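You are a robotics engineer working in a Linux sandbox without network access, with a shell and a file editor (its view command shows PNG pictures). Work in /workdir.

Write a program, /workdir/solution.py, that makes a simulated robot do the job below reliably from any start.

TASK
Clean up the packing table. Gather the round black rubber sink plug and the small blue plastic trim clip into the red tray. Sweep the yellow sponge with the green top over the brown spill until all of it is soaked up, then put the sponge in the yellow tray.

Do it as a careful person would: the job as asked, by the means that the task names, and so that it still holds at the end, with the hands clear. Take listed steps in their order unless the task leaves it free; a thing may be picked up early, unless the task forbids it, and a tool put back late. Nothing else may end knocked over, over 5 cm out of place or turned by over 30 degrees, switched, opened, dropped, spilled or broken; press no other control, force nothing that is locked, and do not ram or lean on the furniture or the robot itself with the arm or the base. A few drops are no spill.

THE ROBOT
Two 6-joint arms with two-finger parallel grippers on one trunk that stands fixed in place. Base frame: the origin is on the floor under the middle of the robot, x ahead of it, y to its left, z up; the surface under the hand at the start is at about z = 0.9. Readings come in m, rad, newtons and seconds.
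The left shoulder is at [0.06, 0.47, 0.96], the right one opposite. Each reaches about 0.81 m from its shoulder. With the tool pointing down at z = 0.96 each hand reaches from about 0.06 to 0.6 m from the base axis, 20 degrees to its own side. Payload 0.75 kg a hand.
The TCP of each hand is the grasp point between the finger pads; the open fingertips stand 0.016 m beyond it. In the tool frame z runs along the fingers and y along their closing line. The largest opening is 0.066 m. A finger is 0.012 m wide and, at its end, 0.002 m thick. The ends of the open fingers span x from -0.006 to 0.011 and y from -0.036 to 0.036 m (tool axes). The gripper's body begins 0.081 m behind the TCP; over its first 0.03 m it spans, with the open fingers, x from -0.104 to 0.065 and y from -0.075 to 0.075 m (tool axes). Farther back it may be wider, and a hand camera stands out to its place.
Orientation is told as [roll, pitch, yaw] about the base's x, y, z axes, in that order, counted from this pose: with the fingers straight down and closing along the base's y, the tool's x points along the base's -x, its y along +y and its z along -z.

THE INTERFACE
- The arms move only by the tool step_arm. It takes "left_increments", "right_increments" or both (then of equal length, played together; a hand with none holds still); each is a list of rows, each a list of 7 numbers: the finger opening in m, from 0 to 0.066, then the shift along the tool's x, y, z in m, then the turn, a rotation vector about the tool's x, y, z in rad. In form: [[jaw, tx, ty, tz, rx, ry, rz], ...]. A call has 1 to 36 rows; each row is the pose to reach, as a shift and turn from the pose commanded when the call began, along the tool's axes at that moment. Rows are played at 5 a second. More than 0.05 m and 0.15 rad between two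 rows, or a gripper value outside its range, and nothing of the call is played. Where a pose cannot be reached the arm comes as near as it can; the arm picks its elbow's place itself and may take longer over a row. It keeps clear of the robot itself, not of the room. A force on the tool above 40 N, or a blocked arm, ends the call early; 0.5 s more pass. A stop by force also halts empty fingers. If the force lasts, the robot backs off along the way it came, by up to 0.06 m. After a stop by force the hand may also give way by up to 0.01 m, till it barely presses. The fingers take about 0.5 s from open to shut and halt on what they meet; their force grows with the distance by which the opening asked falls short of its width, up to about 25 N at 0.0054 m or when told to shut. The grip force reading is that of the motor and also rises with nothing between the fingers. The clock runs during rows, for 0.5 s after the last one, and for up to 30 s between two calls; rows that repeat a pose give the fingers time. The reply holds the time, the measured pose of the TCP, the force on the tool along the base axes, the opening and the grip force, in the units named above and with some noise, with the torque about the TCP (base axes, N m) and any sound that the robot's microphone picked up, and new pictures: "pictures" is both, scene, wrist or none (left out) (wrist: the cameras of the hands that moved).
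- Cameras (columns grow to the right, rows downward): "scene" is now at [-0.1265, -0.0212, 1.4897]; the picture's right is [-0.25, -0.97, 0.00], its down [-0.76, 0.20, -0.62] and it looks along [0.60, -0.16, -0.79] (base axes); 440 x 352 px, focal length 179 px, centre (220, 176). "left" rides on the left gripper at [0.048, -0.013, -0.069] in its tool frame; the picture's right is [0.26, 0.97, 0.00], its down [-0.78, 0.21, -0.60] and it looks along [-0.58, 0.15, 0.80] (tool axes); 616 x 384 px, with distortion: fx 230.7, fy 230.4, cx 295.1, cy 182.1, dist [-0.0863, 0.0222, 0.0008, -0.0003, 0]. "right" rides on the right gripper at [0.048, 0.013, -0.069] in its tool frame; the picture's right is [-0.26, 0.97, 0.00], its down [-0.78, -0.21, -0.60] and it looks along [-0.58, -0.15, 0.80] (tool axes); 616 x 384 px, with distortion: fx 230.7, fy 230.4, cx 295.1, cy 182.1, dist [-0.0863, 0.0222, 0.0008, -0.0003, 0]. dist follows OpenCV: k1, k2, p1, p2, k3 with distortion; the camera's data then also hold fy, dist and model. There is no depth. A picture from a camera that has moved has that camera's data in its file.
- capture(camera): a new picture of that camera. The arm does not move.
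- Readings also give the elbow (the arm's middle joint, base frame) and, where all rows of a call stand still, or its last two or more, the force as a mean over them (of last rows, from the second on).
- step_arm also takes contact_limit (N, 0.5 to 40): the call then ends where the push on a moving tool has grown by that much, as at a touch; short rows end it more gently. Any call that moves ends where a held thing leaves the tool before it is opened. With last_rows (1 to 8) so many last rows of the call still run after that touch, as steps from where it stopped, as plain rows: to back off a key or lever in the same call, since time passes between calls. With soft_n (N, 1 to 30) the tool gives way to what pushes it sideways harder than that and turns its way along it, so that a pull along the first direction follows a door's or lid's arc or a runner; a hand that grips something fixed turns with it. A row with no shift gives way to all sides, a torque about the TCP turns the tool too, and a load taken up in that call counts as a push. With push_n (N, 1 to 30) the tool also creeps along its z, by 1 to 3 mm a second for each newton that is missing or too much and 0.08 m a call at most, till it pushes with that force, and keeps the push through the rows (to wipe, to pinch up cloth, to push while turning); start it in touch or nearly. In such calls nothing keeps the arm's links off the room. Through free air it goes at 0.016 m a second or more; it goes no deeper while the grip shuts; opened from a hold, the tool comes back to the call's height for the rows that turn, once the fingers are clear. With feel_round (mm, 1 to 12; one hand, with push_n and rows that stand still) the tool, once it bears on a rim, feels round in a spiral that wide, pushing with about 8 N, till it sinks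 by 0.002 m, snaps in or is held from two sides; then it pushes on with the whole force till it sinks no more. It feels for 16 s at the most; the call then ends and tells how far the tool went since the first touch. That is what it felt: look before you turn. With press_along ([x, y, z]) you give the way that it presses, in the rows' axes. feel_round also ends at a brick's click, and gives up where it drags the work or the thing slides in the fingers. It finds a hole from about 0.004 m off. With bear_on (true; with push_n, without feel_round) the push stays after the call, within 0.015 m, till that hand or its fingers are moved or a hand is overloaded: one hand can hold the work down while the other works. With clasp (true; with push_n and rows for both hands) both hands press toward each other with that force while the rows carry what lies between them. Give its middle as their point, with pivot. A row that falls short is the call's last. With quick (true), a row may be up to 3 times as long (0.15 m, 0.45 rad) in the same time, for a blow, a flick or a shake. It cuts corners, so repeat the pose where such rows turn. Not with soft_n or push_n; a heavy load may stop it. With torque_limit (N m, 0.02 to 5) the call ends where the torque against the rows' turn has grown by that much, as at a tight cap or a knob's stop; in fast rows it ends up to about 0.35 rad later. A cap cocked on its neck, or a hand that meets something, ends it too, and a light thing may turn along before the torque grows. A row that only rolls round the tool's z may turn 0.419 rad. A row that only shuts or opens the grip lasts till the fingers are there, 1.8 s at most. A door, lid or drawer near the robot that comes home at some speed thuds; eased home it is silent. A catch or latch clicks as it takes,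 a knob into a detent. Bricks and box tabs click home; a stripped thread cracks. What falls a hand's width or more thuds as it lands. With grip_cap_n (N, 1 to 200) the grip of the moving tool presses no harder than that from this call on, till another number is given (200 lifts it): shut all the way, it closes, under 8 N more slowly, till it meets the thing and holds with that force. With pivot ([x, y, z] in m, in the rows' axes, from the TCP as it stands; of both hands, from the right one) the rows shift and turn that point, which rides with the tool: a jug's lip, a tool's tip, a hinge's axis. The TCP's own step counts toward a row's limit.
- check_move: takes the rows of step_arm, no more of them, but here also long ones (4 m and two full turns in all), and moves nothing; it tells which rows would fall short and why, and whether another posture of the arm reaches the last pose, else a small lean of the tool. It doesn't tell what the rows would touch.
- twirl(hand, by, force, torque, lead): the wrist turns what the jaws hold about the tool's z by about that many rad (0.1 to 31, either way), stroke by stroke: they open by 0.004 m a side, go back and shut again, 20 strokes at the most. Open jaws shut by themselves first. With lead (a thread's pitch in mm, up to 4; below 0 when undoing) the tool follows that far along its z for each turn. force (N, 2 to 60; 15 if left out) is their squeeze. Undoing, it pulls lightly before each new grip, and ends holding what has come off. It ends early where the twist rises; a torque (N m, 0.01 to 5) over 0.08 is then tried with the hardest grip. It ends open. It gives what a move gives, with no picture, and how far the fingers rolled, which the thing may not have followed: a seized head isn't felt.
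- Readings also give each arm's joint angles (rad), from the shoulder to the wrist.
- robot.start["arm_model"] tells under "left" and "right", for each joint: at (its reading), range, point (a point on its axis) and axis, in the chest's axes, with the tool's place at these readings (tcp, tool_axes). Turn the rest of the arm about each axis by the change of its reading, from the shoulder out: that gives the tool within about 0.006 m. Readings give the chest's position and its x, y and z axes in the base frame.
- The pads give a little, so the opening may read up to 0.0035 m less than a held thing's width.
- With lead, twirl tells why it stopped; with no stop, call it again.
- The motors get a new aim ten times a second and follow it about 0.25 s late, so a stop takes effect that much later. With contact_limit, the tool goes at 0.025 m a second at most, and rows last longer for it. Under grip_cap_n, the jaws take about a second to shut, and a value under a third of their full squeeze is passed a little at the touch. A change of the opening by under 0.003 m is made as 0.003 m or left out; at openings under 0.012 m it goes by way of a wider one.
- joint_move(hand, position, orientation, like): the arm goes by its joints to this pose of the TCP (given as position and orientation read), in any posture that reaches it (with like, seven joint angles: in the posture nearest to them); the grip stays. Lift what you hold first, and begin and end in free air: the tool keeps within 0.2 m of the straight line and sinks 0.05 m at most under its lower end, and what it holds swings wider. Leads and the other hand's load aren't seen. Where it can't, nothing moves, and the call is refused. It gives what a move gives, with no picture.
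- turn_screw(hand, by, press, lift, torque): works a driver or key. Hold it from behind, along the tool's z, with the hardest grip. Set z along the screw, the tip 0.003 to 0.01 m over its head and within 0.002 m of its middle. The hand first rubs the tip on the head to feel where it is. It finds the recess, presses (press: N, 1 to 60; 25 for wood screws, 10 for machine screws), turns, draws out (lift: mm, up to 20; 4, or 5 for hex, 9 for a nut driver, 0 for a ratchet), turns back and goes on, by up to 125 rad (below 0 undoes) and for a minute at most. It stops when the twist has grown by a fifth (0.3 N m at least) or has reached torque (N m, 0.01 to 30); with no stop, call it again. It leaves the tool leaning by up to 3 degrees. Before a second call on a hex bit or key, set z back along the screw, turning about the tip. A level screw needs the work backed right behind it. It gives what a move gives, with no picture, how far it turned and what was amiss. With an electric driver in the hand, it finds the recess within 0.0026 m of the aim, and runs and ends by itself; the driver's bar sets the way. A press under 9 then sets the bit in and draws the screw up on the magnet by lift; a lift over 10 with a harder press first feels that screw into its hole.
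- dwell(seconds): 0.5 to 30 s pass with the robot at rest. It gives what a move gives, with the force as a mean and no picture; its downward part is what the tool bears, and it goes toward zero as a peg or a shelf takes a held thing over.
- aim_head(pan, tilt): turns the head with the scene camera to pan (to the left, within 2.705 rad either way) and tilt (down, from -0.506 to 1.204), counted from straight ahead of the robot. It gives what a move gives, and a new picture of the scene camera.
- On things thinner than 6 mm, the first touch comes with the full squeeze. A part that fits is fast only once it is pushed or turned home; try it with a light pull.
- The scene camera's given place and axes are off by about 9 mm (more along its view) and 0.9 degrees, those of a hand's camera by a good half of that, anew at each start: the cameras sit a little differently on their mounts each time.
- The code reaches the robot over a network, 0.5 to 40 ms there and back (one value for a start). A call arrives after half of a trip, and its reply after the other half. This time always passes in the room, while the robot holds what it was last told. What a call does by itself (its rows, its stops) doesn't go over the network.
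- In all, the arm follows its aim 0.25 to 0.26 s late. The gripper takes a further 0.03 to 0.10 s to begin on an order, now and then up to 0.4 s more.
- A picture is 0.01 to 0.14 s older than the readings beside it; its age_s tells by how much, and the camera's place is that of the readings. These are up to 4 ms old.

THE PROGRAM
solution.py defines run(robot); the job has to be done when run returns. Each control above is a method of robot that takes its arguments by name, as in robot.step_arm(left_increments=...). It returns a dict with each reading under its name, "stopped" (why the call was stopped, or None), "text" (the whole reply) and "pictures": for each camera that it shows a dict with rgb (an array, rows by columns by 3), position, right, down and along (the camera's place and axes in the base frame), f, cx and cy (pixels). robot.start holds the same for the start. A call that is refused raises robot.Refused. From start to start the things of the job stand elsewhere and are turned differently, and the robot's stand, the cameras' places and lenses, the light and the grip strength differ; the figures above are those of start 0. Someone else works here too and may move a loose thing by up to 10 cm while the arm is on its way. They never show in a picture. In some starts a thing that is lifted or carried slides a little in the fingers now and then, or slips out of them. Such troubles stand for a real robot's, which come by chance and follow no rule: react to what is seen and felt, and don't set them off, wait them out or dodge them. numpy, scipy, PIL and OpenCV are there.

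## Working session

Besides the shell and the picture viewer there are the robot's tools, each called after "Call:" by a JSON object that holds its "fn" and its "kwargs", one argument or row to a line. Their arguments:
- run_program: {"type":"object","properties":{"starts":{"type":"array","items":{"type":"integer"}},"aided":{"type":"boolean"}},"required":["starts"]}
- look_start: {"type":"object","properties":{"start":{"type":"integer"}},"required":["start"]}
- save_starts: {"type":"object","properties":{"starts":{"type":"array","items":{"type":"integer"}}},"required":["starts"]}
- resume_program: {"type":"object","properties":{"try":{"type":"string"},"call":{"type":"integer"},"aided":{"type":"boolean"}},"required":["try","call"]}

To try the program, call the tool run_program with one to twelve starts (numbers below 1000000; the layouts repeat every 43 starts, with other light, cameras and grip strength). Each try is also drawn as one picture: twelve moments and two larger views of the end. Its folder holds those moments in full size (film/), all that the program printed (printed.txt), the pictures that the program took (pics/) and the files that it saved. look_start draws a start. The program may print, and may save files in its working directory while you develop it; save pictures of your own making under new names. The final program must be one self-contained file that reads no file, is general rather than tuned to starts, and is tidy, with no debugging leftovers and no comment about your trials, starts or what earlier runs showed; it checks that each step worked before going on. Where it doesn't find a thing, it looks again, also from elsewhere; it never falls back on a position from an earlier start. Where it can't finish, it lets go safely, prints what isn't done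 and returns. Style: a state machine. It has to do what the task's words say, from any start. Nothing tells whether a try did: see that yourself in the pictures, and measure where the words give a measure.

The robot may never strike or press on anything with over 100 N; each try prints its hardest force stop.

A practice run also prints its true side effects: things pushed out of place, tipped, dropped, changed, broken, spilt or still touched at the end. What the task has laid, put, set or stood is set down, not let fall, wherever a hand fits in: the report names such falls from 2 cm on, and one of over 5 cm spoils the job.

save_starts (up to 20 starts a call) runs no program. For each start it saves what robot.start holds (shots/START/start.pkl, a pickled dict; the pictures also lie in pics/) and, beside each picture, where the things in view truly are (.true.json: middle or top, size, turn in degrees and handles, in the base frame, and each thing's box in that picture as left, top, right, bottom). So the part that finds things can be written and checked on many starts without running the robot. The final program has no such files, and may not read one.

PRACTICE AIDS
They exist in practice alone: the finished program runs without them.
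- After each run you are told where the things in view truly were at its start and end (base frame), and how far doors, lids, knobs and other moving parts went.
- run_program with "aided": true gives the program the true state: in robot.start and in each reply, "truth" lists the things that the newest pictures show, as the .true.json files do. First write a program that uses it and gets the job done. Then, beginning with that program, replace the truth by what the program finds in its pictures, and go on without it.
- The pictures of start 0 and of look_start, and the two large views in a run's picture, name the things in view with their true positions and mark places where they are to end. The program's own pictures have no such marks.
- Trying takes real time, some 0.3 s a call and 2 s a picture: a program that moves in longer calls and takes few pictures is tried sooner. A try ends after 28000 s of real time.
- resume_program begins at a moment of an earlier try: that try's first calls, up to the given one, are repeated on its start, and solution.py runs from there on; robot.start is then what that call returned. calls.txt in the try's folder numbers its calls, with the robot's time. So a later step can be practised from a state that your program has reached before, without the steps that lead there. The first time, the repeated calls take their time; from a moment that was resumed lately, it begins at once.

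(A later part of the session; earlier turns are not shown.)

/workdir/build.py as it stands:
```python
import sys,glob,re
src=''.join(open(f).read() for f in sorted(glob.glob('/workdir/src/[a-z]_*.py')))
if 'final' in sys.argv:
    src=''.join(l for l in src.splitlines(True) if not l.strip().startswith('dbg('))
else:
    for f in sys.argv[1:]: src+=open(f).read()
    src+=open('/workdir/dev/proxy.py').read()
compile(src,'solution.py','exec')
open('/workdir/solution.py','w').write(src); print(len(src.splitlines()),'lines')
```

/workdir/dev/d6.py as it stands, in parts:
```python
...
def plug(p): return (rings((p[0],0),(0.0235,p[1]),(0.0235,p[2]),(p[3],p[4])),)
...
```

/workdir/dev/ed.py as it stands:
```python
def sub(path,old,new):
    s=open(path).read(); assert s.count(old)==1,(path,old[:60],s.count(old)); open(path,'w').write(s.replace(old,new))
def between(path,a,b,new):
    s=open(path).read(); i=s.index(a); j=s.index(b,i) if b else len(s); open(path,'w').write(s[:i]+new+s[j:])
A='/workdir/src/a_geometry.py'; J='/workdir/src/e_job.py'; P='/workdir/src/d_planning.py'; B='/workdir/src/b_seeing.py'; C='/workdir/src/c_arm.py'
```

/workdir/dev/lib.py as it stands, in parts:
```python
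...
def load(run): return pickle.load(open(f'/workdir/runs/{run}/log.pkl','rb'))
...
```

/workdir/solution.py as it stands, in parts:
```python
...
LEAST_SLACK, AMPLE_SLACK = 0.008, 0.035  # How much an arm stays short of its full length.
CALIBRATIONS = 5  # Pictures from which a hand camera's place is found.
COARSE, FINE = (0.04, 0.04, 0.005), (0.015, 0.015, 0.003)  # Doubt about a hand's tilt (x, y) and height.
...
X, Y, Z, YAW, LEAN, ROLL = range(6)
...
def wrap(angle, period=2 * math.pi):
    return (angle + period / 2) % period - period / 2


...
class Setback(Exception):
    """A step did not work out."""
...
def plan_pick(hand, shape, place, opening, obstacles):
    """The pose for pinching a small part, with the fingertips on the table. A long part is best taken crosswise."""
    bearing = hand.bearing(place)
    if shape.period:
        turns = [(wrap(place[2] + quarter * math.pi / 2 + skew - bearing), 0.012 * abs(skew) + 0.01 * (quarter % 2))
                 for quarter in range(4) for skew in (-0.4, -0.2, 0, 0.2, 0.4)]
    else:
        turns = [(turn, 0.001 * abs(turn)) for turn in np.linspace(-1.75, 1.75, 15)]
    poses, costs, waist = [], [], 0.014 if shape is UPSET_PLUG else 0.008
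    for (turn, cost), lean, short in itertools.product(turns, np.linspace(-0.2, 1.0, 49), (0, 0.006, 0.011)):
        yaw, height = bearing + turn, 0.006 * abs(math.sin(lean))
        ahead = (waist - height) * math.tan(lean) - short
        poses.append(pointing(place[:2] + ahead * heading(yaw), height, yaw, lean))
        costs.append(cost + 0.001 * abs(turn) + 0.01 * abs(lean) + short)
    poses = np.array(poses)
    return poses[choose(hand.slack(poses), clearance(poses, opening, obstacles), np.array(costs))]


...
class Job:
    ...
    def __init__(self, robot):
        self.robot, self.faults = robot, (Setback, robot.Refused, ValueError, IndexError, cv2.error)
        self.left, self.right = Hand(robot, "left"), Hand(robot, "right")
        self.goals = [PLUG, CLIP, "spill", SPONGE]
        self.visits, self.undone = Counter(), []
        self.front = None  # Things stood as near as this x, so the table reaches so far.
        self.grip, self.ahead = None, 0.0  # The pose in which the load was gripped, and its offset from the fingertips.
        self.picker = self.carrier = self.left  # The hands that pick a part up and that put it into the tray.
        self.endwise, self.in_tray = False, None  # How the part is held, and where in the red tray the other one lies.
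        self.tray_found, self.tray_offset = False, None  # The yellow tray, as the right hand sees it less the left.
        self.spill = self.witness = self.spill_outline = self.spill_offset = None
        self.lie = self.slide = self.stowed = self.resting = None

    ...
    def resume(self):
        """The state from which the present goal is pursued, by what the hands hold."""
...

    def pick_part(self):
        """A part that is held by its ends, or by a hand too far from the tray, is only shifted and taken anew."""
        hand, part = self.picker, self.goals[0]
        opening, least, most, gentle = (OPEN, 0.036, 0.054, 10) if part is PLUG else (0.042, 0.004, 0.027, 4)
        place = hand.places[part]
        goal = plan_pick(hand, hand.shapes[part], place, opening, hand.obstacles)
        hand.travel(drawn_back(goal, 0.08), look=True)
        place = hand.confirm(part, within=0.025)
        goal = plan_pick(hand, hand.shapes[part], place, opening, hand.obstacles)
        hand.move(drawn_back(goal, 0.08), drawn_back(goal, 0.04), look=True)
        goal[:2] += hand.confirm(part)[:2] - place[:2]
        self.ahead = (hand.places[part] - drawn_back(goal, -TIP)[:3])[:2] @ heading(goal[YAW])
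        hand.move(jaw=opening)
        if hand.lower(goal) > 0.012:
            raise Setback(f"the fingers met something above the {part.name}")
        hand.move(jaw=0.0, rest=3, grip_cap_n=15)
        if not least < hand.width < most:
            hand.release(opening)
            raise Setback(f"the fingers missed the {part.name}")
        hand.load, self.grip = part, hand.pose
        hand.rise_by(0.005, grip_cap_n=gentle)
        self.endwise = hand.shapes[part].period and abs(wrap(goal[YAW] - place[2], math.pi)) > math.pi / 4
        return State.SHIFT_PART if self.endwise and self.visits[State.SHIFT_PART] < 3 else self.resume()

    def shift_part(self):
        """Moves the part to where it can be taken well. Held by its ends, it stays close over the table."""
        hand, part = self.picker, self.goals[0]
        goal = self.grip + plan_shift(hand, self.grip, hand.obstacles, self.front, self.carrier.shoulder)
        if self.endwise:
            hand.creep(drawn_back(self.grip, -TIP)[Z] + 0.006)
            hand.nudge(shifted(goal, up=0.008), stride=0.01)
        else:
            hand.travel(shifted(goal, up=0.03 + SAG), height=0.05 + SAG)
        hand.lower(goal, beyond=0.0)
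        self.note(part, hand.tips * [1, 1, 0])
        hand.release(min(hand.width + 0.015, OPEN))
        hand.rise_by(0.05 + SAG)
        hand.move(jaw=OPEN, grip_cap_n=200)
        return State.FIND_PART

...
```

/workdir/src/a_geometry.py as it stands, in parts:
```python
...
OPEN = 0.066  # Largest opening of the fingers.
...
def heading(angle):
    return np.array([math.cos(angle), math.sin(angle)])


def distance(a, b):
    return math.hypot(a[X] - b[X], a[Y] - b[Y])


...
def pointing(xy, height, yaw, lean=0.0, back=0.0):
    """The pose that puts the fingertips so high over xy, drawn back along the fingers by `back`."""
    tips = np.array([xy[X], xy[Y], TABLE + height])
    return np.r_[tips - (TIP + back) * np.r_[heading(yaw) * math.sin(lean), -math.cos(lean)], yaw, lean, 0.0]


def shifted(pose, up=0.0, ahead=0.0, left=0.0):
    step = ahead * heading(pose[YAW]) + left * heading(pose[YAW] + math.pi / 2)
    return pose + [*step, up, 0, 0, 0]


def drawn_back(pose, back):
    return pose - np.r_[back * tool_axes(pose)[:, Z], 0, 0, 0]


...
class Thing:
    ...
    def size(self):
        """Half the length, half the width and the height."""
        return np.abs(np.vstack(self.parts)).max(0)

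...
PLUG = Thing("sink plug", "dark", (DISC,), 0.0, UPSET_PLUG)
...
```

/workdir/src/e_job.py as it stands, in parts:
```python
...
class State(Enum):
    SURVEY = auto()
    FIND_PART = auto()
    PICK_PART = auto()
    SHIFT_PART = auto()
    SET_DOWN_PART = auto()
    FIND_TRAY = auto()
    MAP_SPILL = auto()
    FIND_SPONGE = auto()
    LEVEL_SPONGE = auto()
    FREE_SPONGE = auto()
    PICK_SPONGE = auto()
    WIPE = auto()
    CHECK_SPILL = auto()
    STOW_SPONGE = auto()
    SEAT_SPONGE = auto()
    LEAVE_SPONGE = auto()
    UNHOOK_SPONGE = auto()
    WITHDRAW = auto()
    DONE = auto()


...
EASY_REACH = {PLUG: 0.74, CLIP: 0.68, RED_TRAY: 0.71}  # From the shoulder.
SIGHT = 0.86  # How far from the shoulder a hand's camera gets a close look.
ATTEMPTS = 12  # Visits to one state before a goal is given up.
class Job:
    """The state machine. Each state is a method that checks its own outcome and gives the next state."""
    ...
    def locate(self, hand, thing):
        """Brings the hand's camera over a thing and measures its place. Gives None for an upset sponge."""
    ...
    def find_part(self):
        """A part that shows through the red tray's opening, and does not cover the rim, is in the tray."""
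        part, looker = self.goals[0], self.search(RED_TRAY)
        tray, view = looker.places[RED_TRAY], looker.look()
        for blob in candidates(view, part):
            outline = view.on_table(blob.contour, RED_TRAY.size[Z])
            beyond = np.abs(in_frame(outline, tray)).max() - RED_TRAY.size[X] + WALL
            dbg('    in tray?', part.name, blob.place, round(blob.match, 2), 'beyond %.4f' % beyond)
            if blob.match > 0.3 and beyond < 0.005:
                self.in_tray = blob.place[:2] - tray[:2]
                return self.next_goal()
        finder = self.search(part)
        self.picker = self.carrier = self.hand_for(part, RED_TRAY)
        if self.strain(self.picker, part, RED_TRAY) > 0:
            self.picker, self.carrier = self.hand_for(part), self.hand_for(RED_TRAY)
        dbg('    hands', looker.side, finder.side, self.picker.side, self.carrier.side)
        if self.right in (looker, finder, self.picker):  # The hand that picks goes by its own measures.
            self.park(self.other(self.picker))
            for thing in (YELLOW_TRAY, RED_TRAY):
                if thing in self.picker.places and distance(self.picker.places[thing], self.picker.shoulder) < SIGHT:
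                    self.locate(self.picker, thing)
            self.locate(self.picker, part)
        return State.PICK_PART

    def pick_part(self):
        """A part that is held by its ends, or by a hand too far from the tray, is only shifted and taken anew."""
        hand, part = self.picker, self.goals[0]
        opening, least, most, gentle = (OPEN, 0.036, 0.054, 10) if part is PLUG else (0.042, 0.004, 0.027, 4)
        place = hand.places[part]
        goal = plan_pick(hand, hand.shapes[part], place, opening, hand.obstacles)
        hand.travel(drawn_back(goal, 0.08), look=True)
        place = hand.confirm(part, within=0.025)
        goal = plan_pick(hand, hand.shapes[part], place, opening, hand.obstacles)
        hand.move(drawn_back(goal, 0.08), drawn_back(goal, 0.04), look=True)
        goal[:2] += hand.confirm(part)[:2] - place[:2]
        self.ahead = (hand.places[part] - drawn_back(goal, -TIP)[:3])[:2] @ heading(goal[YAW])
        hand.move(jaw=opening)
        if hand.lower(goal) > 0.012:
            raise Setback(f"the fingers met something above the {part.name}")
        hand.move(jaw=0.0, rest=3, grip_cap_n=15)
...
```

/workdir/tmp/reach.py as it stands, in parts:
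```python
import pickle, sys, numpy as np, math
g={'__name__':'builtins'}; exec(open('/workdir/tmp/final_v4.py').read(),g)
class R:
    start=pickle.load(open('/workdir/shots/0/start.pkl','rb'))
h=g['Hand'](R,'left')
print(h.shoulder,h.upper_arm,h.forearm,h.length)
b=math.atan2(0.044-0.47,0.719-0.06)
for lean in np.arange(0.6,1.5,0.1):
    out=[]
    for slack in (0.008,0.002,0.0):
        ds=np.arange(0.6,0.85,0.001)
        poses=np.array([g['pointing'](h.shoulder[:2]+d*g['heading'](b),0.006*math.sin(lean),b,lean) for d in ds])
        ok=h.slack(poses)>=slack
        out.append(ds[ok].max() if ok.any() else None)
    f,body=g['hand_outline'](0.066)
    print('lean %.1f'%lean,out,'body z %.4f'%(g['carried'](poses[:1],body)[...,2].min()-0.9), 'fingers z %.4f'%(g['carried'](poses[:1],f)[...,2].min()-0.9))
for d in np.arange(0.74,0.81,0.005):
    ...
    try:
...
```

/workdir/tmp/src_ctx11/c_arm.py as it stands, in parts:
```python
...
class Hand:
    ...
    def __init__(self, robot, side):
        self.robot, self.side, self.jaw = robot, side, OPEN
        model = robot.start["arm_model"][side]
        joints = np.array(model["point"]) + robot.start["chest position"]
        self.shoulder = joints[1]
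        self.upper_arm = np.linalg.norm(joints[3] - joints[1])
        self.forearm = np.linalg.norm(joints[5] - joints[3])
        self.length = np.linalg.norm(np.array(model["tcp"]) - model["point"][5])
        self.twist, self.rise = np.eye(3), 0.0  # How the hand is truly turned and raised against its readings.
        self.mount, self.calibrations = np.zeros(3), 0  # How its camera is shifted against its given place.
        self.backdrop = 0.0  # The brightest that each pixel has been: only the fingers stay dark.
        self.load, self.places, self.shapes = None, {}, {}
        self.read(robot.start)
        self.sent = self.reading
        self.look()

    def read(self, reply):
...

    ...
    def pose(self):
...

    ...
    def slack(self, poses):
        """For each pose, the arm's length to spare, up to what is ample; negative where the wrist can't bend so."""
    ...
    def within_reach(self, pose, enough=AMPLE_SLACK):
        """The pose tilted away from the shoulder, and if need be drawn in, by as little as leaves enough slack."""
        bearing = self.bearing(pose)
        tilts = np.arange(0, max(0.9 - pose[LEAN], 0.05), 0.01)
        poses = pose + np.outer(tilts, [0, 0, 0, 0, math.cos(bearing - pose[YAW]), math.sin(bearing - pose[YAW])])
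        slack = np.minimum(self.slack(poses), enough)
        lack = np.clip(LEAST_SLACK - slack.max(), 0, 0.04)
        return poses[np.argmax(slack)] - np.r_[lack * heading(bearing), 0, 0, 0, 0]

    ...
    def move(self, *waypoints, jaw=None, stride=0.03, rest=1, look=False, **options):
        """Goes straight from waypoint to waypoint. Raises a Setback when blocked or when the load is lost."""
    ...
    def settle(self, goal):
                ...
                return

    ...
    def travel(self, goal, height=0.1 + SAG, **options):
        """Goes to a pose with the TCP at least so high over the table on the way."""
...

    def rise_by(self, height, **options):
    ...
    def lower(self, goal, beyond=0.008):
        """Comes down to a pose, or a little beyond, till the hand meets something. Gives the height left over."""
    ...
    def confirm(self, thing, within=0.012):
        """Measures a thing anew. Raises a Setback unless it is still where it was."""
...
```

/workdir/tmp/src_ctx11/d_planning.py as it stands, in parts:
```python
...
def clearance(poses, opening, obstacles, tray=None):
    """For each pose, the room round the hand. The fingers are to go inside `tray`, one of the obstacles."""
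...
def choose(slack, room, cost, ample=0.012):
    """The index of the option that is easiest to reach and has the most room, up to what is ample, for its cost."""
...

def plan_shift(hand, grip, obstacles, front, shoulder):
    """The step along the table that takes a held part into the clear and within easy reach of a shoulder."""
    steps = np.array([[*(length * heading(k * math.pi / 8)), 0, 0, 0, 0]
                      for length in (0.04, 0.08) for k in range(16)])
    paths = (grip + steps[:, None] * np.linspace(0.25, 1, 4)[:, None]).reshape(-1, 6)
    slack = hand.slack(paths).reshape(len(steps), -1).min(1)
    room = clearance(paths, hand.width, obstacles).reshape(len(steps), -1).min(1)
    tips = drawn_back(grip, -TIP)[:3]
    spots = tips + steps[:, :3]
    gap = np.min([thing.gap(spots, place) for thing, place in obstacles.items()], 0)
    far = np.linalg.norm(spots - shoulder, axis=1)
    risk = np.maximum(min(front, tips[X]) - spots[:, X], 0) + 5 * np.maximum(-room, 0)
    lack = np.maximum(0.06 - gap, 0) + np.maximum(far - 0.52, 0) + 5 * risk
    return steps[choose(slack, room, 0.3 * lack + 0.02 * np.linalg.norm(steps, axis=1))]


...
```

```bash
cd /workdir && cat dev/proxy.py && python3 - <<'EOF'
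exec(open('/workdir/dev/ed.py').read())
sub(J,'''    PICK_PART = auto()
''','''    DRAW_PLUG = auto()
    PICK_PART = auto()
''')
sub(J,'''SIGHT = 0.86''','''GRASP = 0.772  # How far from the shoulder the fingers can close round the plug.
SIGHT = 0.86''')
sub(J,'''            self.locate(self.picker, part)
        return State.PICK_PART
''','''            self.locate(self.picker, part)
        far = part is PLUG and distance(self.picker.places[part], self.picker.shoulder) > GRASP
        return State.DRAW_PLUG if far else State.PICK_PART

    def draw_plug(self):
        """The plug lies too far out to be grasped: the shut fingers press on its near side and draw it in."""
        hand = self.picker
        hand.travel(drawn_back(plan_draw(hand, hand.places[PLUG], hand.obstacles), 0.05), look=True)
        place = hand.confirm(PLUG, within=0.025)
        goal = plan_draw(hand, place, hand.obstacles)
        hand.move(jaw=0.0, rest=2)
        hand.settle(shifted(goal, up=0.015))
        hand.lower(goal)
        hand.move(shifted(hand.aim, ahead=-0.05), stride=0.004)
        hand.rise_by(0.05, stride=0.01)
        hand.move(jaw=OPEN)
        return State.FIND_PART
''')
sub(P,'''def plan_shift(''','''def plan_draw(hand, place, obstacles):
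    """The pose that lays the fingertips on the plug's near side."""
    bearing, options = hand.bearing(place), list(itertools.product(np.arange(0.8, 1.16, 0.025), (0.014, 0.017, 0.02)))
    poses = np.array([pointing(place[:2] - short * heading(bearing), PLUG.size[Z] + 0.006 * math.sin(lean), bearing, lean)
                      for lean, short in options])
    cost = np.array([0.01 * lean + short for lean, short in options])
    return poses[choose(hand.slack(poses), clearance(poses, 0.0, obstacles), cost)]


def plan_shift(''')
import pickle
s=pickle.load(open('/workdir/shots/0/start.pkl','rb'))
open('/workdir/dev/resumed.py','w').write('''
_MODEL=%r
def _patch(robot):
    if 'arm_model' not in robot.start: robot.start['arm_model']=_MODEL
def run(robot):
    _patch(robot)
    Job(robot).run()
'''%(s['arm_model'],))
EOF
python3 build.py dev/resumed.py; head -c 600 dev/resumed.py
```

```text
import pickle as _pk
np.set_printoptions(precision=4,suppress=True,linewidth=220)
_trace=[]
def dbg(*a): _trace.append(' '.join(str(x) for x in a))
class Proxy:
    def __init__(s,robot): s._r=robot; s.start=robot.start; s.Refused=robot.Refused; s.log=[('start',{},dict(robot.start))]
    def __getattr__(s,n):
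        f=getattr(s._r,n)
        def g(**k):
            r=f(**k); s.log.append((n,k,dict(r)))
            side='left' if 'left_increments' in k else 'right' if 'right_increments' in k else None
            if side:
                ex={a:b for a,b in k.items() if 'incr' not in a}
                short=[r[a] for a in r if 'out of reach' in a or 'sound' in a or 'hear' in a]
                dbg(f"  #{len(s.log)-1} {side[0]} t={r['t']:.1f} n={len(k[side+'_increments'])} p={r[side+'_position']} o={r[side+'_orientation']} F={r.get(side+'_mean force',r[side+'_force'])} w={r[side+'_grip_width']} ff={r[side+'_finger_force']} {'pic' if ex.pop('pictures',0) else ''} {ex or ''} {r['stopped'] or ''} {short or ''}")
            else: dbg(f"  #{len(s.log)-1} {n} {k}")
            return r
        return g
    def dump(s):
        _pk.dump(s.log,open('log.pkl','wb')); open('trace.txt','w').write('\n'.join(_trace)+'\n')
_main=run
def run(robot):
    p=Proxy(robot)
    try: _main(p)
    finally: p.dump()
1625 lines

_MODEL={'left': {'at': [-0.67789, -0.26686, 0.0, 1.66138, -0.00332, 1.77448, -0.67736], 'range': [[-3.05433, 3.05433], [-1.81514, 1.22173], [0.0, 0.0], [0.03491, 3.10669], [-3.05433, 3.05433], [-1.8326, 2.19911], [-3.05433, 3.05433]], 'point': [[0.06, 0.47, -0.0481], [0.06, 0.47, 0.0], [0.06, 0.47, 0.0], [0.0431, 0.4564, 0.3051], [0.1965, 0.5799, 0.3402], [0.2731, 0.6416, 0.3577], [0.2707, 0.6401, 0.253]], 'axis': [[0.0, 0.0, -1.0], [-0.6272, 0.7789, 0.0], [0.0, 0.0, 0.0], [-0.6272, 0.7789, 0.0], [-0.7668, -0.6175, -0.1754], [-0.6276, 0.7785, 0.0033], [0.0234, 0.0147, 0.9996]], 'slides': [Fal
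```

Call:
{"fn": "resume_program", "kwargs": {
  "try": "080_start454",
  "call": 21
}}

```text
start 454: the program ran to its end; ended at 487 s after 214 calls; force stops 0; side effects: none; picture: runs/083_start454/film.png
truly, at the start (base frame, m): trim clip middle [0.508, 0.309, 0.909], turned 138.0 degrees; parts tray middle [0.375, 0.093, 0.92], turned 33.0 degrees; sink plug middle [0.629, 0.077, 0.91], turned 65.0 degrees; sponge middle [0.362, -0.218, 0.916]; parts tray middle [0.634, -0.143, 0.915], turned -92.0 degrees; brake pad box middle [0.43, -0.4, 0.937], turned -86.0 degrees
truly, at the end (base frame, m): trim clip middle [0.358, 0.109, 0.913], turned 129.0 degrees; parts tray middle [0.378, 0.095, 0.92], turned 33.0 degrees; sink plug middle [0.742, 0.033, 0.91], turned 77.0 degrees; sponge middle [0.643, -0.143, 0.92]; parts tray middle [0.634, -0.143, 0.915], turned -92.0 degrees; fuel filter box middle [0.43, -0.58, 0.97], turned -98.0 degrees; brake pad box middle [0.43, -0.4, 0.937], turned -86.0 degrees; parts tray middle [0.42, -0.8, 0.93], turned -90.0 degrees
truly, parts that move: top packing table drawer slides from 0 (shut) to 336 (open) mm: 0 at the start, 0 to 0 on the way, 0 at the end; scanner clear key slides from 0 (shut) to 4 (open) mm: -0 at the start, -0 to -0 on the way, -0 at the end; second packing table drawer slides from 0 (shut) to 336 (open) mm: 0 at the start, 0 to 0 on the way, 0 at the end
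DRAW_PLUG: it lies out of reach
DRAW_PLUG: it lies out of reach
DRAW_PLUG: it lies out of reach
DRAW_PLUG: it lies out of reach
DRAW_PLUG: it lies out of reach
DRAW_PLUG: it lies out of reach
DRAW_PLUG: it lies out of reach
DRAW_PLUG: it lies out of reach
DRAW_PLUG: it lies out of reach
Not done: putting away the sink plug
```

```bash
cd /workdir && awk '/STATE DRAW_PLUG/{n++} n>=1 && n<=3' runs/083_start454/trace.txt | cut -c1-220 | head -90
```

```text
STATE DRAW_PLUG
    choose: slack 0.0097 room 0.0137 cost 0.0243
  #6 l t=88.1 n=9 p=[0.6645, 0.071, 0.9569] o=[-0.021, -1.051, -0.56] F=[3.7, -2.4, 5.8] w=0.0661 ff=0.1 pic   
    fit sink plug [ 0.7161  0.0362 -3.383 ] err [-0.3 -0.3] -0.005 match 0.85 misfit 0.47 shown 0.98 belied 0.02
    see sink plug  [ 0.7161  0.0362 -3.383 ] twist [ 0.9  0.6 -0. ] rise -0.0106
    choose: slack 0.0147 room 0.0137 cost 0.0243
  #7 l t=89.6 n=2 p=[0.664, 0.0717, 0.9534] o=[-0.014, -1.049, -0.565] F=[-1.5, 1.49, 3.83] w=0.0 ff=17.8 pic   
  #8 l t=90.7 n=3 p=[0.6922, 0.0514, 0.9481] o=[-0.016, -1.038, -0.572] F=[-25.9, 17.8, -1.6] w=0.0 ff=17.9 pic   
  #9 l t=91.8 n=3 p=[0.6935, 0.0504, 0.9432] o=[-0.016, -1.051, -0.574] F=[3.25, -2.43, 4.78] w=0.0 ff=18.4 pic   
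  #10 l t=93.0 n=3 p=[0.6935, 0.0506, 0.9378] o=[-0.016, -1.051, -0.574] F=[6.49, -4.83, 4.9] w=0.0 ff=18.4 pic   
  #11 l t=94.1 n=3 p=[0.6945, 0.0508, 0.9346] o=[-0.023, -1.058, -0.562] F=[4.04, -2.65, 5.19] w=0.0 ff=18.7 pic   
  #12 l t=95.3 n=3 p=[0.6954, 0.0504, 0.9337] o=[-0.019, -1.07, -0.566] F=[22.96, -15.27, 7.41] w=0.0 ff=17.8 pic   
  #13 l t=96.4 n=3 p=[0.6954, 0.0504, 0.9336] o=[-0.019, -1.077, -0.566] F=[21.69, -14.82, 8.25] w=0.0 ff=17.9 pic   
  #14 l t=97.6 n=3 p=[0.6956, 0.0503, 0.9336] o=[-0.019, -1.079, -0.566] F=[12.31, -7.8, 8.24] w=0.0 ff=17.6 pic   
  #15 l t=98.7 n=3 p=[0.6959, 0.0501, 0.9335] o=[-0.019, -1.084, -0.566] F=[10.54, -6.96, 10.04] w=0.0 ff=18.0 pic   
  #16 l t=99.6 n=2 p=[0.6958, 0.0501, 0.9336] o=[-0.019, -1.084, -0.566] F=[-11.7, 8.4, 6.0] w=0.0 ff=18.2 pic   
    lowered, off [ 0.0027 -0.0013 -0.0014  0.0025  0.0418 -0.0012]
  #17 l t=103.0 n=14 p=[0.6552, 0.0762, 0.9248] o=[-0.017, -1.077, -0.567] F=[21.4, -13.7, 5.1] w=0.0 ff=18.2 pic   
  #18 l t=104.9 n=7 p=[0.6495, 0.0794, 0.9398] o=[-0.016, -1.009, -0.571] F=[-0.1, 0.6, -8.9] w=0.0 ff=18.6 pic   
  #19 l t=106.1 n=1 p=[0.6497, 0.0792, 0.9413] o=[-0.019, -1.009, -0.569] F=[-1.51, 0.28, -8.0] w=0.0658 ff=0.0 pic   
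STATE FIND_PART
  #20 l t=110.0 n=17 p=[0.3608, 0.0971, 1.0791] o=[0.002, -0.05, -0.887] F=[1.3, -0.86, -5.72] w=0.0658 ff=0.0 pic   
    fit red tray [0.3749 0.0804 2.1485] err [0.2 0.2] 0.0123 match 0.87 misfit 0.23 shown 1.00 belied 0.00
    see red tray  [0.3749 0.0804 2.1485] twist [ 1.2  0.8 -0. ] rise 0.0017
    in tray? sink plug [0.7355 0.0269 0.    ] 0.83 beyond 0.2044
    in tray? sink plug [0.2839 0.0603 0.    ] 0.52 beyond 0.0547
    in tray? sink plug [ 0.2049 -0.0871  0.    ] 0.26 beyond 0.2019
    in tray? sink plug [ 0.2948 -0.5951  0.    ] 0.19 beyond 0.4086
  #21 l t=113.9 n=15 p=[0.6225, 0.0944, 1.0074] o=[-0.012, -0.768, -0.576] F=[0.5, -1.6, 4.8] w=0.0658 ff=0.1 pic   
    fit sink plug [0.7301 0.0308 0.0669] err [ 0.2 -0.1] -0.0081 match 0.91 misfit 0.42 shown 0.94 belied 0.06
    see sink plug  [0.7301 0.0308 0.0669] twist [1.4 0.7 0. ] rise -0.0064
    hands left left left left
STATE DRAW_PLUG
    choose: slack 0.0105 room 0.0106 cost 0.0305
  #22 l t=116.4 n=9 p=[0.6648, 0.0706, 0.957] o=[-0.023, -1.077, -0.56] F=[1.5, -2.7, 5.2] w=0.0658 ff=0.0 pic   
    fit sink plug [0.7238 0.0333 0.0267] err [-0.4 -0.4] -0.0048 match 0.84 misfit 0.52 shown 0.98 belied 0.02
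    see sink plug  [0.7238 0.0333 0.0267] twist [1.  0.3 0. ] rise -0.0112
    choose: slack 0.0094 room 0.0106 cost 0.0245
  #23 l t=117.9 n=2 p=[0.6657, 0.0724, 0.9542] o=[-0.019, -1.072, -0.557] F=[-0.95, 0.66, 4.11] w=0.0 ff=18.6 pic   
  #24 l t=119.0 n=3 p=[0.701, 0.0469, 0.956] o=[-0.025, -1.072, -0.564] F=[-22.8, 15.1, 0.9] w=0.0 ff=19.2 pic   
  #25 l t=120.0 n=2 p=[0.7, 0.047, 0.9356] o=[-0.033, -1.044, -0.559] F=[12.6, -7.9, 3.3] w=0.0 ff=19.0 pic   
  #26 l t=120.9 n=2 p=[0.7011, 0.0491, 0.9352] o=[-0.014, -1.042, -0.569] F=[12.2, -7.8, -3.2] w=0.0 ff=19.1 pic   
  #27 l t=121.8 n=2 p=[0.6999, 0.0488, 0.9391] o=[-0.028, -1.044, -0.556] F=[32.0, -21.0, -1.9] w=0.0 ff=19.4 pic   
  #28 l t=123.0 n=3 p=[0.6993, 0.0489, 0.9355] o=[-0.03, -1.045, -0.557] F=[31.83, -21.66, -1.93] w=0.0 ff=18.9 pic   
  #29 l t=124.1 n=3 p=[0.6993, 0.049, 0.9353] o=[-0.03, -1.049, -0.557] F=[30.88, -21.11, -1.32] w=0.0 ff=18.4 pic   
  #30 l t=125.3 n=3 p=[0.6995, 0.049, 0.9354] o=[-0.03, -1.052, -0.557] F=[23.89, -16.03, -0.9] w=0.0 ff=18.7 pic   
  #31 l t=126.4 n=3 p=[0.7001, 0.0491, 0.935] o=[-0.03, -1.061, -0.555] F=[28.25, -19.41, 0.6] w=0.0 ff=19.1 pic   
  #32 l t=127.5 n=3 p=[0.7005, 0.049, 0.9348] o=[-0.031, -1.068, -0.555] F=[27.77, -18.64, 1.15] w=0.0 ff=18.9 pic   
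  #33 l t=128.7 n=3 p=[0.7009, 0.0488, 0.9348] o=[-0.03, -1.07, -0.555] F=[23.05, -15.63, 1.73] w=0.0 ff=19.3 pic   
  #34 l t=129.8 n=3 p=[0.7017, 0.0487, 0.9344] o=[-0.031, -1.078, -0.555] F=[26.12, -17.81, 2.99] w=0.0 ff=19.0 pic   
  #35 l t=130.9 n=3 p=[0.702, 0.0487, 0.9342] o=[-0.031, -1.085, -0.554] F=[25.51, -17.3, 4.08] w=0.0 ff=19.3 pic   
  #36 l t=132.1 n=3 p=[0.7025, 0.0485, 0.9341] o=[-0.033, -1.092, -0.554] F=[24.62, -16.56, 4.82] w=0.0 ff=18.9 pic   
  #37 l t=133.2 n=3 p=[0.7026, 0.0487, 0.9339] o=[-0.033, -1.098, -0.552] F=[24.05, -15.77, 5.84] w=0.0 ff=19.1 pic   
  #38 l t=134.4 n=3 p=[0.7023, 0.0486, 0.9337] o=[-0.033, -1.105, -0.553] F=[23.41, -16.0, 6.81] w=0.0 ff=19.0 pic   
  #39 l t=135.5 n=3 p=[0.7025, 0.0487, 0.9336] o=[-0.035, -1.11, -0.551] F=[22.95, -15.39, 7.91] w=0.0 ff=18.8 pic   
  #40 l t=136.7 n=3 p=[0.7027, 0.0493, 0.9336] o=[-0.035, -1.117, -0.552] F=[13.7, -9.99, 7.63] w=0.0 ff=19.4 pic   
  #41 l t=137.8 n=3 p=[0.703, 0.0493, 0.9336] o=[-0.035, -1.119, -0.552] F=[12.77, -8.94, 8.85] w=0.0 ff=18.6 pic   
  #42 l t=138.9 n=3 p=[0.7036, 0.049, 0.9333] o=[-0.035, -1.129, -0.55] F=[21.09, -13.85, 10.34] w=0.0 ff=18.9 pic   
  #43 l t=139.9 n=2 p=[0.7035, 0.0491, 0.9334] o=[-0.035, -1.129, -0.55] F=[-2.2, 0.2, 7.9] w=0.0 ff=19.0 pic   
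    lowered, off [ 0.003   0.0005 -0.002   0.0079  0.0661 -0.0083]
  #44 l t=143.2 n=14 p=[0.6626, 0.0774, 0.9248] o=[-0.052, -1.113, -0.529] F=[22.9, -10.8, 8.5] w=0.0 ff=18.8 pic   
  #45 l t=145.2 n=7 p=[0.658, 0.0794, 0.9385] o=[-0.025, -1.047, -0.555] F=[-0.4, 2.4, -8.9] w=0.0 ff=18.6 pic   
  #46 l t=146.3 n=1 p=[0.658, 0.0794, 0.9392] o=[-0.026, -1.042, -0.553] F=[-0.57, 1.1, -8.43] w=0.0658 ff=0.1 pic   
STATE FIND_PART
  #47 l t=150.3 n=17 p=[0.3601, 0.0994, 1.0809] o=[-0.003, -0.049, -0.889] F=[-1.83, 3.0, -8.0] w=0.0658 ff=0.0 pic   
    fit red tray [0.3744 0.0799 0.5792] err [-0.   0.6] 0.0125 match 0.88 misfit 0.20 shown 1.00 belied 0.00
    see red tray  [0.3744 0.0799 0.5792] twist [ 0.9  0.8 -0. ] rise 0.0013
    in tray? sink plug [0.7445 0.0239 0.    ] 0.82 beyond 0.2091
    in tray? sink plug [0.2827 0.0639 0.    ] 0.52 beyond 0.0556
    in tray? sink plug [ 0.2018 -0.0863  0.    ] 0.24 beyond 0.2065
  #48 l t=154.1 n=15 p=[0.6282, 0.0941, 1.0042] o=[-0.009, -0.799, -0.576] F=[-12.3, 8.0, -1.8] w=0.0658 ff=0.1 pic   
    fit sink plug [0.7396 0.0266 1.8131] err [ 0.2 -0. ] -0.0079 match 0.90 misfit 0.33 shown 0.95 belied 0.05
    see sink plug  [0.7396 0.0266 1.8131] twist [ 1.1  0.8 -0. ] rise -0.0066
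    hands left left left left
STATE DRAW_PLUG
    choose: slack 0.0087 room 0.0006 cost 0.0313
  #49 l t=156.7 n=9 p=[0.6736, 0.0682, 0.9527] o=[-0.03, -1.148, -0.553] F=[2.8, -3.0, 4.9] w=0.0658 ff=0.0 pic   
    fit sink plug [0.7324 0.0308 1.8716] err [-0.3 -0.9] -0.0058 match 0.68 misfit 0.47 shown 0.98 belied 0.02
    see sink plug  [0.7324 0.0308 1.8716] twist [ 0.8 -0.1  0. ] rise -0.0124
    choose: slack 0.0091 room 0.0073 cost 0.0308
  #50 l t=158.2 n=2 p=[0.6752, 0.07, 0.9512] o=[-0.009, -1.149, -0.564] F=[1.58, -0.56, 4.92] w=0.0 ff=19.0 pic   
  #51 l t=159.3 n=3 p=[0.7007, 0.0497, 0.9432] o=[-0.03, -1.068, -0.558] F=[-26.7, 17.1, 0.3] w=0.0 ff=18.8 pic   
  #52 l t=160.2 n=2 p=[0.7043, 0.0485, 0.9548] o=[-0.03, -1.084, -0.553] F=[-27.4, 17.8, -1.2] w=0.0 ff=19.0 pic   
  #53 l t=161.2 n=2 p=[0.7049, 0.0485, 0.9487] o=[-0.029, -1.08, -0.554] F=[9.9, -7.5, 5.2] w=0.0 ff=18.8 pic   
  #54 l t=162.1 n=2 p=[0.703, 0.0499, 0.9311] o=[-0.026, -1.054, -0.557] F=[18.1, -12.2, -1.5] w=0.0 ff=19.2 pic   
  #55 l t=163.3 n=3 p=[0.7034, 0.0495, 0.9308] o=[-0.024, -1.063, -0.557] F=[28.58, -18.83, 0.53] w=0.0 ff=18.8 pic   
  #56 l t=164.4 n=3 p=[0.7039, 0.0493, 0.9307] o=[-0.023, -1.068, -0.558] F=[23.95, -16.27, 1.69] w=0.0 ff=18.5 pic   
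  #57 l t=165.5 n=3 p=[0.7039, 0.0494, 0.9306] o=[-0.021, -1.073, -0.562] F=[18.26, -12.72, 1.87] w=0.0 ff=18.9 pic   
  #58 l t=166.7 n=3 p=[0.7045, 0.0497, 0.9302] o=[-0.022, -1.082, -0.56] F=[24.7, -16.45, 4.05] w=0.0 ff=19.0 pic   
  #59 l t=167.8 n=3 p=[0.7046, 0.0497, 0.9302] o=[-0.023, -1.085, -0.558] F=[11.8, -7.52, 3.17] w=0.0 ff=18.9 pic   
```

```bash
cd /workdir && python3 - <<'EOF'
exec(open('/workdir/dev/ed.py').read())
sub(J,'''    DRAW_PLUG = auto()
''','')
sub(J,'''GRASP = 0.772  # How far from the shoulder the fingers can close round the plug.
''','')
between(J,'''        far = part is PLUG and''','''    def pick_part(self):''','''        return State.PICK_PART

''')
between(P,'def plan_draw(','def plan_shift(','')
sub(P,'''np.linspace(-0.2, 1.0, 49), (0, 0.006, 0.011)):
        yaw, height = bearing + turn, 0.006 * abs(math.sin(lean))
        ahead = (waist - height) * math.tan(lean) - short
''','''np.linspace(-0.2, 1.1, 53), (0, 0.006, 0.011)):
        yaw, height = bearing + turn, 0.006 * abs(math.sin(lean)) + 0.06 * max(lean - STEEPEST, 0)
        ahead = max(waist - height, 0) * math.tan(lean) - short
''')
sub(P,'''The pose for pinching a small part, with the fingertips on the table. A long part is best taken crosswise.''','''The pose for pinching a small part, with the fingertips as low as they go. A long one is best taken crosswise.''')
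sub(A,'''CALIBRATIONS = 5''','''STEEPEST = 1.0  # The greatest lean at which the fingertips reach the table before the camera does.
CALIBRATIONS = 5''')
sub(J,'''        hand.move(drawn_back(goal, 0.08), drawn_back(goal, 0.04), look=True)
''','''        near = shifted(drawn_back(goal, 0.04), up=max(0.028 - 0.04 * math.cos(goal[LEAN]), 0))
        hand.move(drawn_back(goal, 0.08), near, look=True)
''')
sub(J,'''        if hand.lower(goal) > 0.012:
            raise Setback(f"the fingers met something above the {part.name}")''','''        if hand.lower(goal, beyond=0.0 if goal[LEAN] > STEEPEST + 0.01 else 0.008) > 0.012:
            raise Setback(f"the fingers met something above the {part.name}")''')
sub(J,'''        self.endwise = hand.shapes[part].period and abs(wrap(goal[YAW] - place[2], math.pi)) > math.pi / 4
        return State.SHIFT_PART if self.endwise and self.visits[State.SHIFT_PART] < 3 else self.resume()
''','''        endwise = hand.shapes[part].period and abs(wrap(goal[YAW] - place[2], math.pi)) > math.pi / 4
        self.insecure = endwise or goal[LEAN] > STEEPEST + 0.01
        return State.SHIFT_PART if self.insecure and self.visits[State.SHIFT_PART] < 3 else self.resume()
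''')
sub(J,'''A part that is held by its ends, or by a hand too far from the tray, is only shifted and taken anew.''','''A part that is held by its ends or its edge, or far from the tray, is only shifted and taken anew.''')
sub(J,'''Held by its ends, it stays close over the table.''','''Held insecurely, it stays close over the table.''')
sub(J,'''        if self.endwise:''','''        if self.insecure:''')
sub(J,'''self.endwise, self.in_tray = False, None  # How the part is held, and where in the red tray the other one lies.''','''self.insecure, self.in_tray = False, None  # How the part is held, and where in the red tray the other lies.''')
sub(J,'(OPEN, 0.036, 0.054, 10)','(OPEN, 0.03, 0.054, 10)')
EOF
grep -n endwise src/*.py; python3 build.py final; sed -i 's#tmp/final_v4.py#solution.py#' tmp/reach.py; python3 tmp/reach.py | tail -15; python3 build.py dev/resumed.py
```

```text
src/e_job.py:271:        endwise = hand.shapes[part].period and abs(wrap(goal[YAW] - place[2], math.pi)) > math.pi / 4
src/e_job.py:272:        self.insecure = endwise or goal[LEAN] > STEEPEST + 0.01
1549 lines
0.740 [ 0.674  0.073  0.914 -0.574  0.925  0.   ] [0.0290261]
0.745 [ 0.678  0.07   0.914 -0.574  0.925  0.   ] [0.02406779]
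0.750 [ 0.683  0.067  0.914 -0.574  0.925  0.   ] [0.01910878]
0.755 [ 0.687  0.065  0.914 -0.574  0.925  0.   ] [0.01414908]
0.760 [ 0.691  0.062  0.914 -0.574  0.925  0.   ] [0.0091887]
0.765 [ 0.691  0.062  0.916 -0.574  1.05   0.   ] [0.02531491]
0.770 [ 0.695  0.059  0.916 -0.574  1.05   0.   ] [0.02033768]
0.775 [ 0.699  0.057  0.916 -0.574  1.05   0.   ] [0.01536006]
0.780 [ 0.703  0.054  0.916 -0.574  1.05   0.   ] [0.01038206]
0.785 [ 0.707  0.051  0.917 -0.574  1.075  0.   ] [0.00830132]
0.790 [ 0.706  0.052  0.917 -0.574  1.075  0.   ] [0.00929746]
0.795 [ 0.706  0.052  0.917 -0.574  1.075  0.   ] [0.00929746]
0.800 it lies out of reach
0.805 it lies out of reach
0.810 it lies out of reach
1602 lines
```

Call:
{"fn": "resume_program", "kwargs": {
  "try": "080_start454",
  "call": 21
}}

```text
start 454: the program ran to its end; ended at 384 s after 168 calls; force stops 0; side effects: none; picture: runs/084_start454/film.png
truly, at the start (base frame, m): trim clip middle [0.508, 0.309, 0.909], turned 138.0 degrees; parts tray middle [0.375, 0.093, 0.92], turned 33.0 degrees; sink plug middle [0.629, 0.077, 0.91], turned 65.0 degrees; sponge middle [0.362, -0.218, 0.916]; parts tray middle [0.634, -0.143, 0.915], turned -92.0 degrees; brake pad box middle [0.43, -0.4, 0.937], turned -86.0 degrees
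truly, at the end (base frame, m): trim clip middle [0.349, 0.085, 0.913], turned -140.0 degrees; parts tray middle [0.373, 0.097, 0.92], turned 33.0 degrees; sink plug middle [0.39, 0.096, 0.914], turned 91.0 degrees; sponge middle [0.641, -0.144, 0.92]; parts tray middle [0.633, -0.143, 0.915], turned -92.0 degrees; fuel filter box middle [0.43, -0.58, 0.97], turned -98.0 degrees; brake pad box middle [0.43, -0.4, 0.937], turned -86.0 degrees; parts tray middle [0.42, -0.8, 0.93], turned -90.0 degrees
truly, parts that move: top packing table drawer slides from 0 (shut) to 336 (open) mm: 0 at the start, 0 to 0 on the way, 0 at the end; scanner clear key slides from 0 (shut) to 4 (open) mm: -0 at the start, -0 to -0 on the way, -0 at the end; second packing table drawer slides from 0 (shut) to 336 (open) mm: 0 at the start, 0 to 0 on the way, 0 at the end
The job is done.
```

```bash
cd /workdir && awk '/STATE PICK_PART/{n++} n>=1 && n<=2' runs/084_start454/trace.txt | cut -c1-200 | head -64
```

```text
STATE PICK_PART
    choose: slack 0.0083 room 0.0008 cost 0.0168
  #6 l t=88.1 n=8 p=[0.6483, 0.0835, 0.9625] o=[-0.017, -1.103, -0.562] F=[2.3, -1.7, 5.6] w=0.0661 ff=0.0 pic   
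    fit sink plug [0.7166 0.0362 4.1945] err [-0.3 -0.4] -0.0053 match 0.83 misfit 0.39 shown 0.98 belied 0.02
    see sink plug  [0.7166 0.0362 4.1945] twist [ 0.9  0.5 -0. ] rise -0.0109
    choose: slack 0.0102 room 0.0026 cost 0.0165
  #7 l t=89.8 n=4 p=[0.6709, 0.0659, 0.9516] o=[-0.004, -1.059, -0.579] F=[-22.0, 13.3, -0.8] w=0.0661 ff=0.1 pic   
    fit sink plug [0.7159 0.0367 4.2299] err [-0.  -0.6] -0.0001 match 0.88 misfit 0.44 shown 0.98 belied 0.02
    see sink plug  [0.7159 0.0367 4.2299] twist [ 0.9 -0.1  0. ] rise -0.0110
  #8 l t=90.7 n=1 p=[0.6711, 0.0657, 0.9517] o=[-0.005, -1.06, -0.578] F=[-21.75, 14.21, -0.69] w=0.0661 ff=0.1 pic   
  #9 l t=92.0 n=4 p=[0.6989, 0.0457, 0.9415] o=[-0.03, -1.07, -0.562] F=[-23.76, 14.67, 0.04] w=0.0661 ff=0.1 pic   
  #10 l t=93.2 n=3 p=[0.6997, 0.0473, 0.9275] o=[-0.038, -1.066, -0.55] F=[9.94, -6.6, 3.49] w=0.0661 ff=0.1 pic   
    lowered, off [ 0.0003 -0.0003  0.0003  0.0088  0.01   -0.0092]
  #11 l t=95.3 n=3 p=[0.701, 0.0498, 0.9273] o=[-0.028, -1.066, -0.551] F=[1.93, -0.82, 2.21] w=0.0431 ff=13.4 pic {'grip_cap_n': 15}  
  #12 l t=96.2 n=2 p=[0.7015, 0.0495, 0.9248] o=[-0.026, -1.101, -0.553] F=[28.2, -17.9, 2.1] w=0.0434 ff=10.2 pic {'grip_cap_n': 10}  
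STATE SHIFT_PART
    choose: slack 0.0304 room 0.0015 cost 0.0568
  #13 l t=98.0 n=6 p=[0.7009, 0.0498, 0.9269] o=[-0.038, -1.129, -0.541] F=[27.1, -18.2, 1.4] w=0.0434 ff=9.8 pic   
  #14 l t=99.7 n=6 p=[0.7014, 0.0497, 0.9318] o=[-0.044, -1.176, -0.541] F=[25.2, -15.6, 2.3] w=0.0434 ff=10.4 pic   
  #15 l t=102.3 n=10 p=[0.6276, 0.0825, 0.9263] o=[-0.023, -1.049, -0.55] F=[15.3, -13.8, -6.5] w=0.0434 ff=10.7 pic   
    lowered, off [ 0.0005  0.0021 -0.001   0.002  -0.017   0.0042]
  #16 l t=103.6 n=3 p=[0.6275, 0.0825, 0.9265] o=[-0.029, -1.049, -0.541] F=[15.82, -13.68, -5.63] w=0.0585 ff=0.0 pic   
  #17 l t=105.0 n=4 p=[0.6277, 0.0815, 1.0006] o=[-0.025, -1.042, -0.548] F=[0.7, 1.7, -8.8] w=0.0585 ff=0.1 pic   
  #18 l t=105.7 n=1 p=[0.6269, 0.0805, 1.0014] o=[-0.021, -1.042, -0.559] F=[0.54, 0.09, -7.73] w=0.0661 ff=0.0 pic {'grip_cap_n': 200}  
STATE FIND_PART
  #19 l t=109.2 n=15 p=[0.3609, 0.1012, 1.0953] o=[-0.004, -0.072, -0.885] F=[-11.39, 15.02, -10.19] w=0.0661 ff=0.1 pic   
    fit red tray [0.3755 0.0809 0.5772] err [0.5 0.9] 0.0131 match 0.88 misfit 0.19 shown 1.00 belied 0.00
    see red tray  [0.3755 0.0809 0.5772] twist [ 1.4  0.7 -0. ] rise 0.0021
    in tray? sink plug [0.2847 0.0611 0.    ] 0.52 beyond 0.0547
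    in tray? sink plug [0.6509 0.0601 0.    ] 0.51 beyond 0.1549
    in tray? sink plug [ 0.1995 -0.0989  0.    ] 0.22 beyond 0.2208
  #20 l t=112.7 n=13 p=[0.5701, 0.1204, 1.023] o=[-0.01, -0.518, -0.595] F=[-21.4, 13.8, -7.7] w=0.0661 ff=0.0 pic   
    fit sink plug [ 0.6521  0.0703 -0.1039] err [-0.1 -0.2] -0.0055 match 0.95 misfit 0.36 shown 0.90 belied 0.08
    see sink plug  [ 0.6521  0.0703 -0.1039] twist [ 1.2  0.5 -0. ] rise -0.0035
    hands left left left left
STATE PICK_PART
    choose: slack 0.0350 room 0.0234 cost 0.0080
  #21 l t=114.9 n=7 p=[0.6, 0.1035, 0.9699] o=[-0.014, -0.813, -0.585] F=[6.9, -6.1, 4.9] w=0.0661 ff=0.0 pic   
    fit sink plug [0.6485 0.0712 0.0343] err [-0.2 -0.6] -0.0046 match 0.97 misfit 0.53 shown 0.97 belied 0.03
    see sink plug  [0.6485 0.0712 0.0343] twist [ 1. -0.  0.] rise -0.0080
    choose: slack 0.0350 room 0.0234 cost 0.0080
  #22 l t=116.7 n=4 p=[0.6188, 0.0911, 0.948] o=[-0.014, -0.803, -0.585] F=[-18.7, 13.0, -1.0] w=0.0661 ff=0.1 pic   
    fit sink plug [ 0.6469  0.0718 -0.0928] err [-0.2 -0.2] 0.0001 match 0.88 misfit 0.64 shown 0.99 belied 0.01
    see sink plug  [ 0.6469  0.0718 -0.0928] twist [ 0.8 -0.2  0. ] rise -0.0080
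  #23 l t=117.5 n=1 p=[0.6189, 0.091, 0.9482] o=[-0.014, -0.803, -0.585] F=[-18.7, 12.65, -1.88] w=0.0661 ff=0.0 pic   
  #24 l t=118.7 n=3 p=[0.6409, 0.076, 0.9387] o=[-0.017, -0.806, -0.583] F=[-19.69, 13.67, -1.5] w=0.0661 ff=0.0 pic   
  #25 l t=119.8 n=3 p=[0.6424, 0.0749, 0.9328] o=[-0.018, -0.811, -0.583] F=[2.47, -1.57, 5.82] w=0.0661 ff=0.0 pic   
  #26 l t=121.0 n=3 p=[0.6404, 0.0756, 0.9256] o=[-0.024, -0.803, -0.578] F=[5.4, -3.75, 6.13] w=0.0661 ff=0.0 pic   
  #27 l t=122.1 n=3 p=[0.6405, 0.0757, 0.9254] o=[-0.023, -0.81, -0.578] F=[11.62, -8.57, 10.77] w=0.0658 ff=0.1 pic   
  #28 l t=123.0 n=2 p=[0.6404, 0.0757, 0.9255] o=[-0.023, -0.81, -0.579] F=[7.2, -6.1, 8.3] w=0.0658 ff=0.1 pic   
    lowered, off [-0.0001 -0.0004  0.0021  0.0024  0.0052 -0.0032]
  #29 l t=125.0 n=3 p=[0.6444, 0.0817, 0.9253] o=[-0.012, -0.811, -0.583] F=[5.18, -1.65, 6.11] w=0.0437 ff=13.1 pic {'grip_cap_n': 15}  
  #30 l t=125.9 n=2 p=[0.6432, 0.0816, 0.9254] o=[-0.019, -0.805, -0.576] F=[-11.8, 9.5, -0.6] w=0.044 ff=10.5 pic {'grip_cap_n': 10}  
STATE SET_DOWN_PART
  #31 l t=130.1 n=18 p=[0.3536, 0.1099, 1.0015] o=[-0.003, 0.012, -0.886] F=[13.25, -14.96, 2.02] w=0.044 ff=10.4 pic   
    fit red tray [0.3665 0.0855 0.5789] err [-0.   0.7] -0.0 match 0.40 misfit 0.14 shown 0.80 belied 0.19
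    see red tray  [0.3665 0.0855 0.5789] twist [0.8 0.5 0. ] rise -0.0080
    choose: slack 0.0350 room 0.0042 cost -0.0039
  #32 l t=135.8 n=15 p=[0.3869, 0.0794, 1.0069] o=[0.002, -0.491, -0.201] F=[5.8, -8.5, 4.8] w=0.044 ff=10.4 pic   
  #33 l t=136.8 n=2 p=[0.3848, 0.0798, 0.9856] o=[-0.014, -0.489, -0.206] F=[4.1, -9.4, 4.0] w=0.044 ff=10.8 pic   
  #34 l t=137.9 n=3 p=[0.3844, 0.082, 0.9774] o=[-0.016, -0.492, -0.197] F=[3.28, -6.61, 4.41] w=0.044 ff=9.9 pic   
  #35 l t=139.1 n=3 p=[0.3851, 0.0814, 0.9733] o=[-0.022, -0.499, -0.194] F=[0.6, -2.43, 5.75] w=0.044 ff=10.9 pic   
  #36 l t=140.2 n=3 p=[0.3863, 0.0814, 0.9633] o=[-0.016, -0.499, -0.201] F=[0.7, -1.99, 5.86] w=0.044 ff=11.0 pic   
  #37 l t=141.3 n=3 p=[0.3854, 0.0816, 0.9531] o=[-0.011, -0.491, -0.202] F=[0.83, -2.21, 5.81] w=0.044 ff=10.6 pic   
```

Call:
{"fn": "resume_program", "kwargs": {
  "try": "083_start454",
  "call": 20
}}

```text
start 454: the program ran to its end; ended at 399 s after 184 calls; force stops 0; side effects: none; picture: runs/085_start454/film.png
truly, at the start (base frame, m): trim clip middle [0.508, 0.309, 0.909], turned 138.0 degrees; parts tray middle [0.375, 0.093, 0.92], turned 33.0 degrees; sink plug middle [0.629, 0.077, 0.91], turned 65.0 degrees; sponge middle [0.362, -0.218, 0.916]; parts tray middle [0.634, -0.143, 0.915], turned -92.0 degrees; brake pad box middle [0.43, -0.4, 0.937], turned -86.0 degrees
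truly, at the end (base frame, m): trim clip middle [0.353, 0.077, 0.913], turned -134.0 degrees; parts tray middle [0.378, 0.09, 0.92], turned 32.0 degrees; sink plug middle [0.392, 0.091, 0.914], turned 91.0 degrees; sponge middle [0.636, -0.144, 0.92]; parts tray middle [0.633, -0.143, 0.915], turned -92.0 degrees; fuel filter box middle [0.43, -0.58, 0.97], turned -98.0 degrees; brake pad box middle [0.43, -0.4, 0.937], turned -86.0 degrees; parts tray middle [0.42, -0.8, 0.93], turned -90.0 degrees
truly, parts that move: top packing table drawer slides from 0 (shut) to 336 (open) mm: 0 at the start, 0 to 0 on the way, 0 at the end; scanner clear key slides from 0 (shut) to 4 (open) mm: -0 at the start, -0 to -0 on the way, -0 at the end; second packing table drawer slides from 0 (shut) to 336 (open) mm: 0 at the start, 0 to 0 on the way, 0 at the end
The job is done.
```

```bash
cd /workdir && python3 - <<'EOF'
exec(open('/workdir/dev/ed.py').read())
sub(C,'''        tilts = np.arange(0, max(0.9 - pose[LEAN], 0.05), 0.01)
''','''        tilts = np.arange(0, max(0.9 - pose[LEAN], 0.05 if pose[LEAN] < FLATTEST else 0.005), 0.01)
''')
for f in (A,P,J):
    s=open(f).read().replace('STEEPEST','FLATTEST'); open(f,'w').write(s)
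EOF
python3 build.py
```

```text
1595 lines
```

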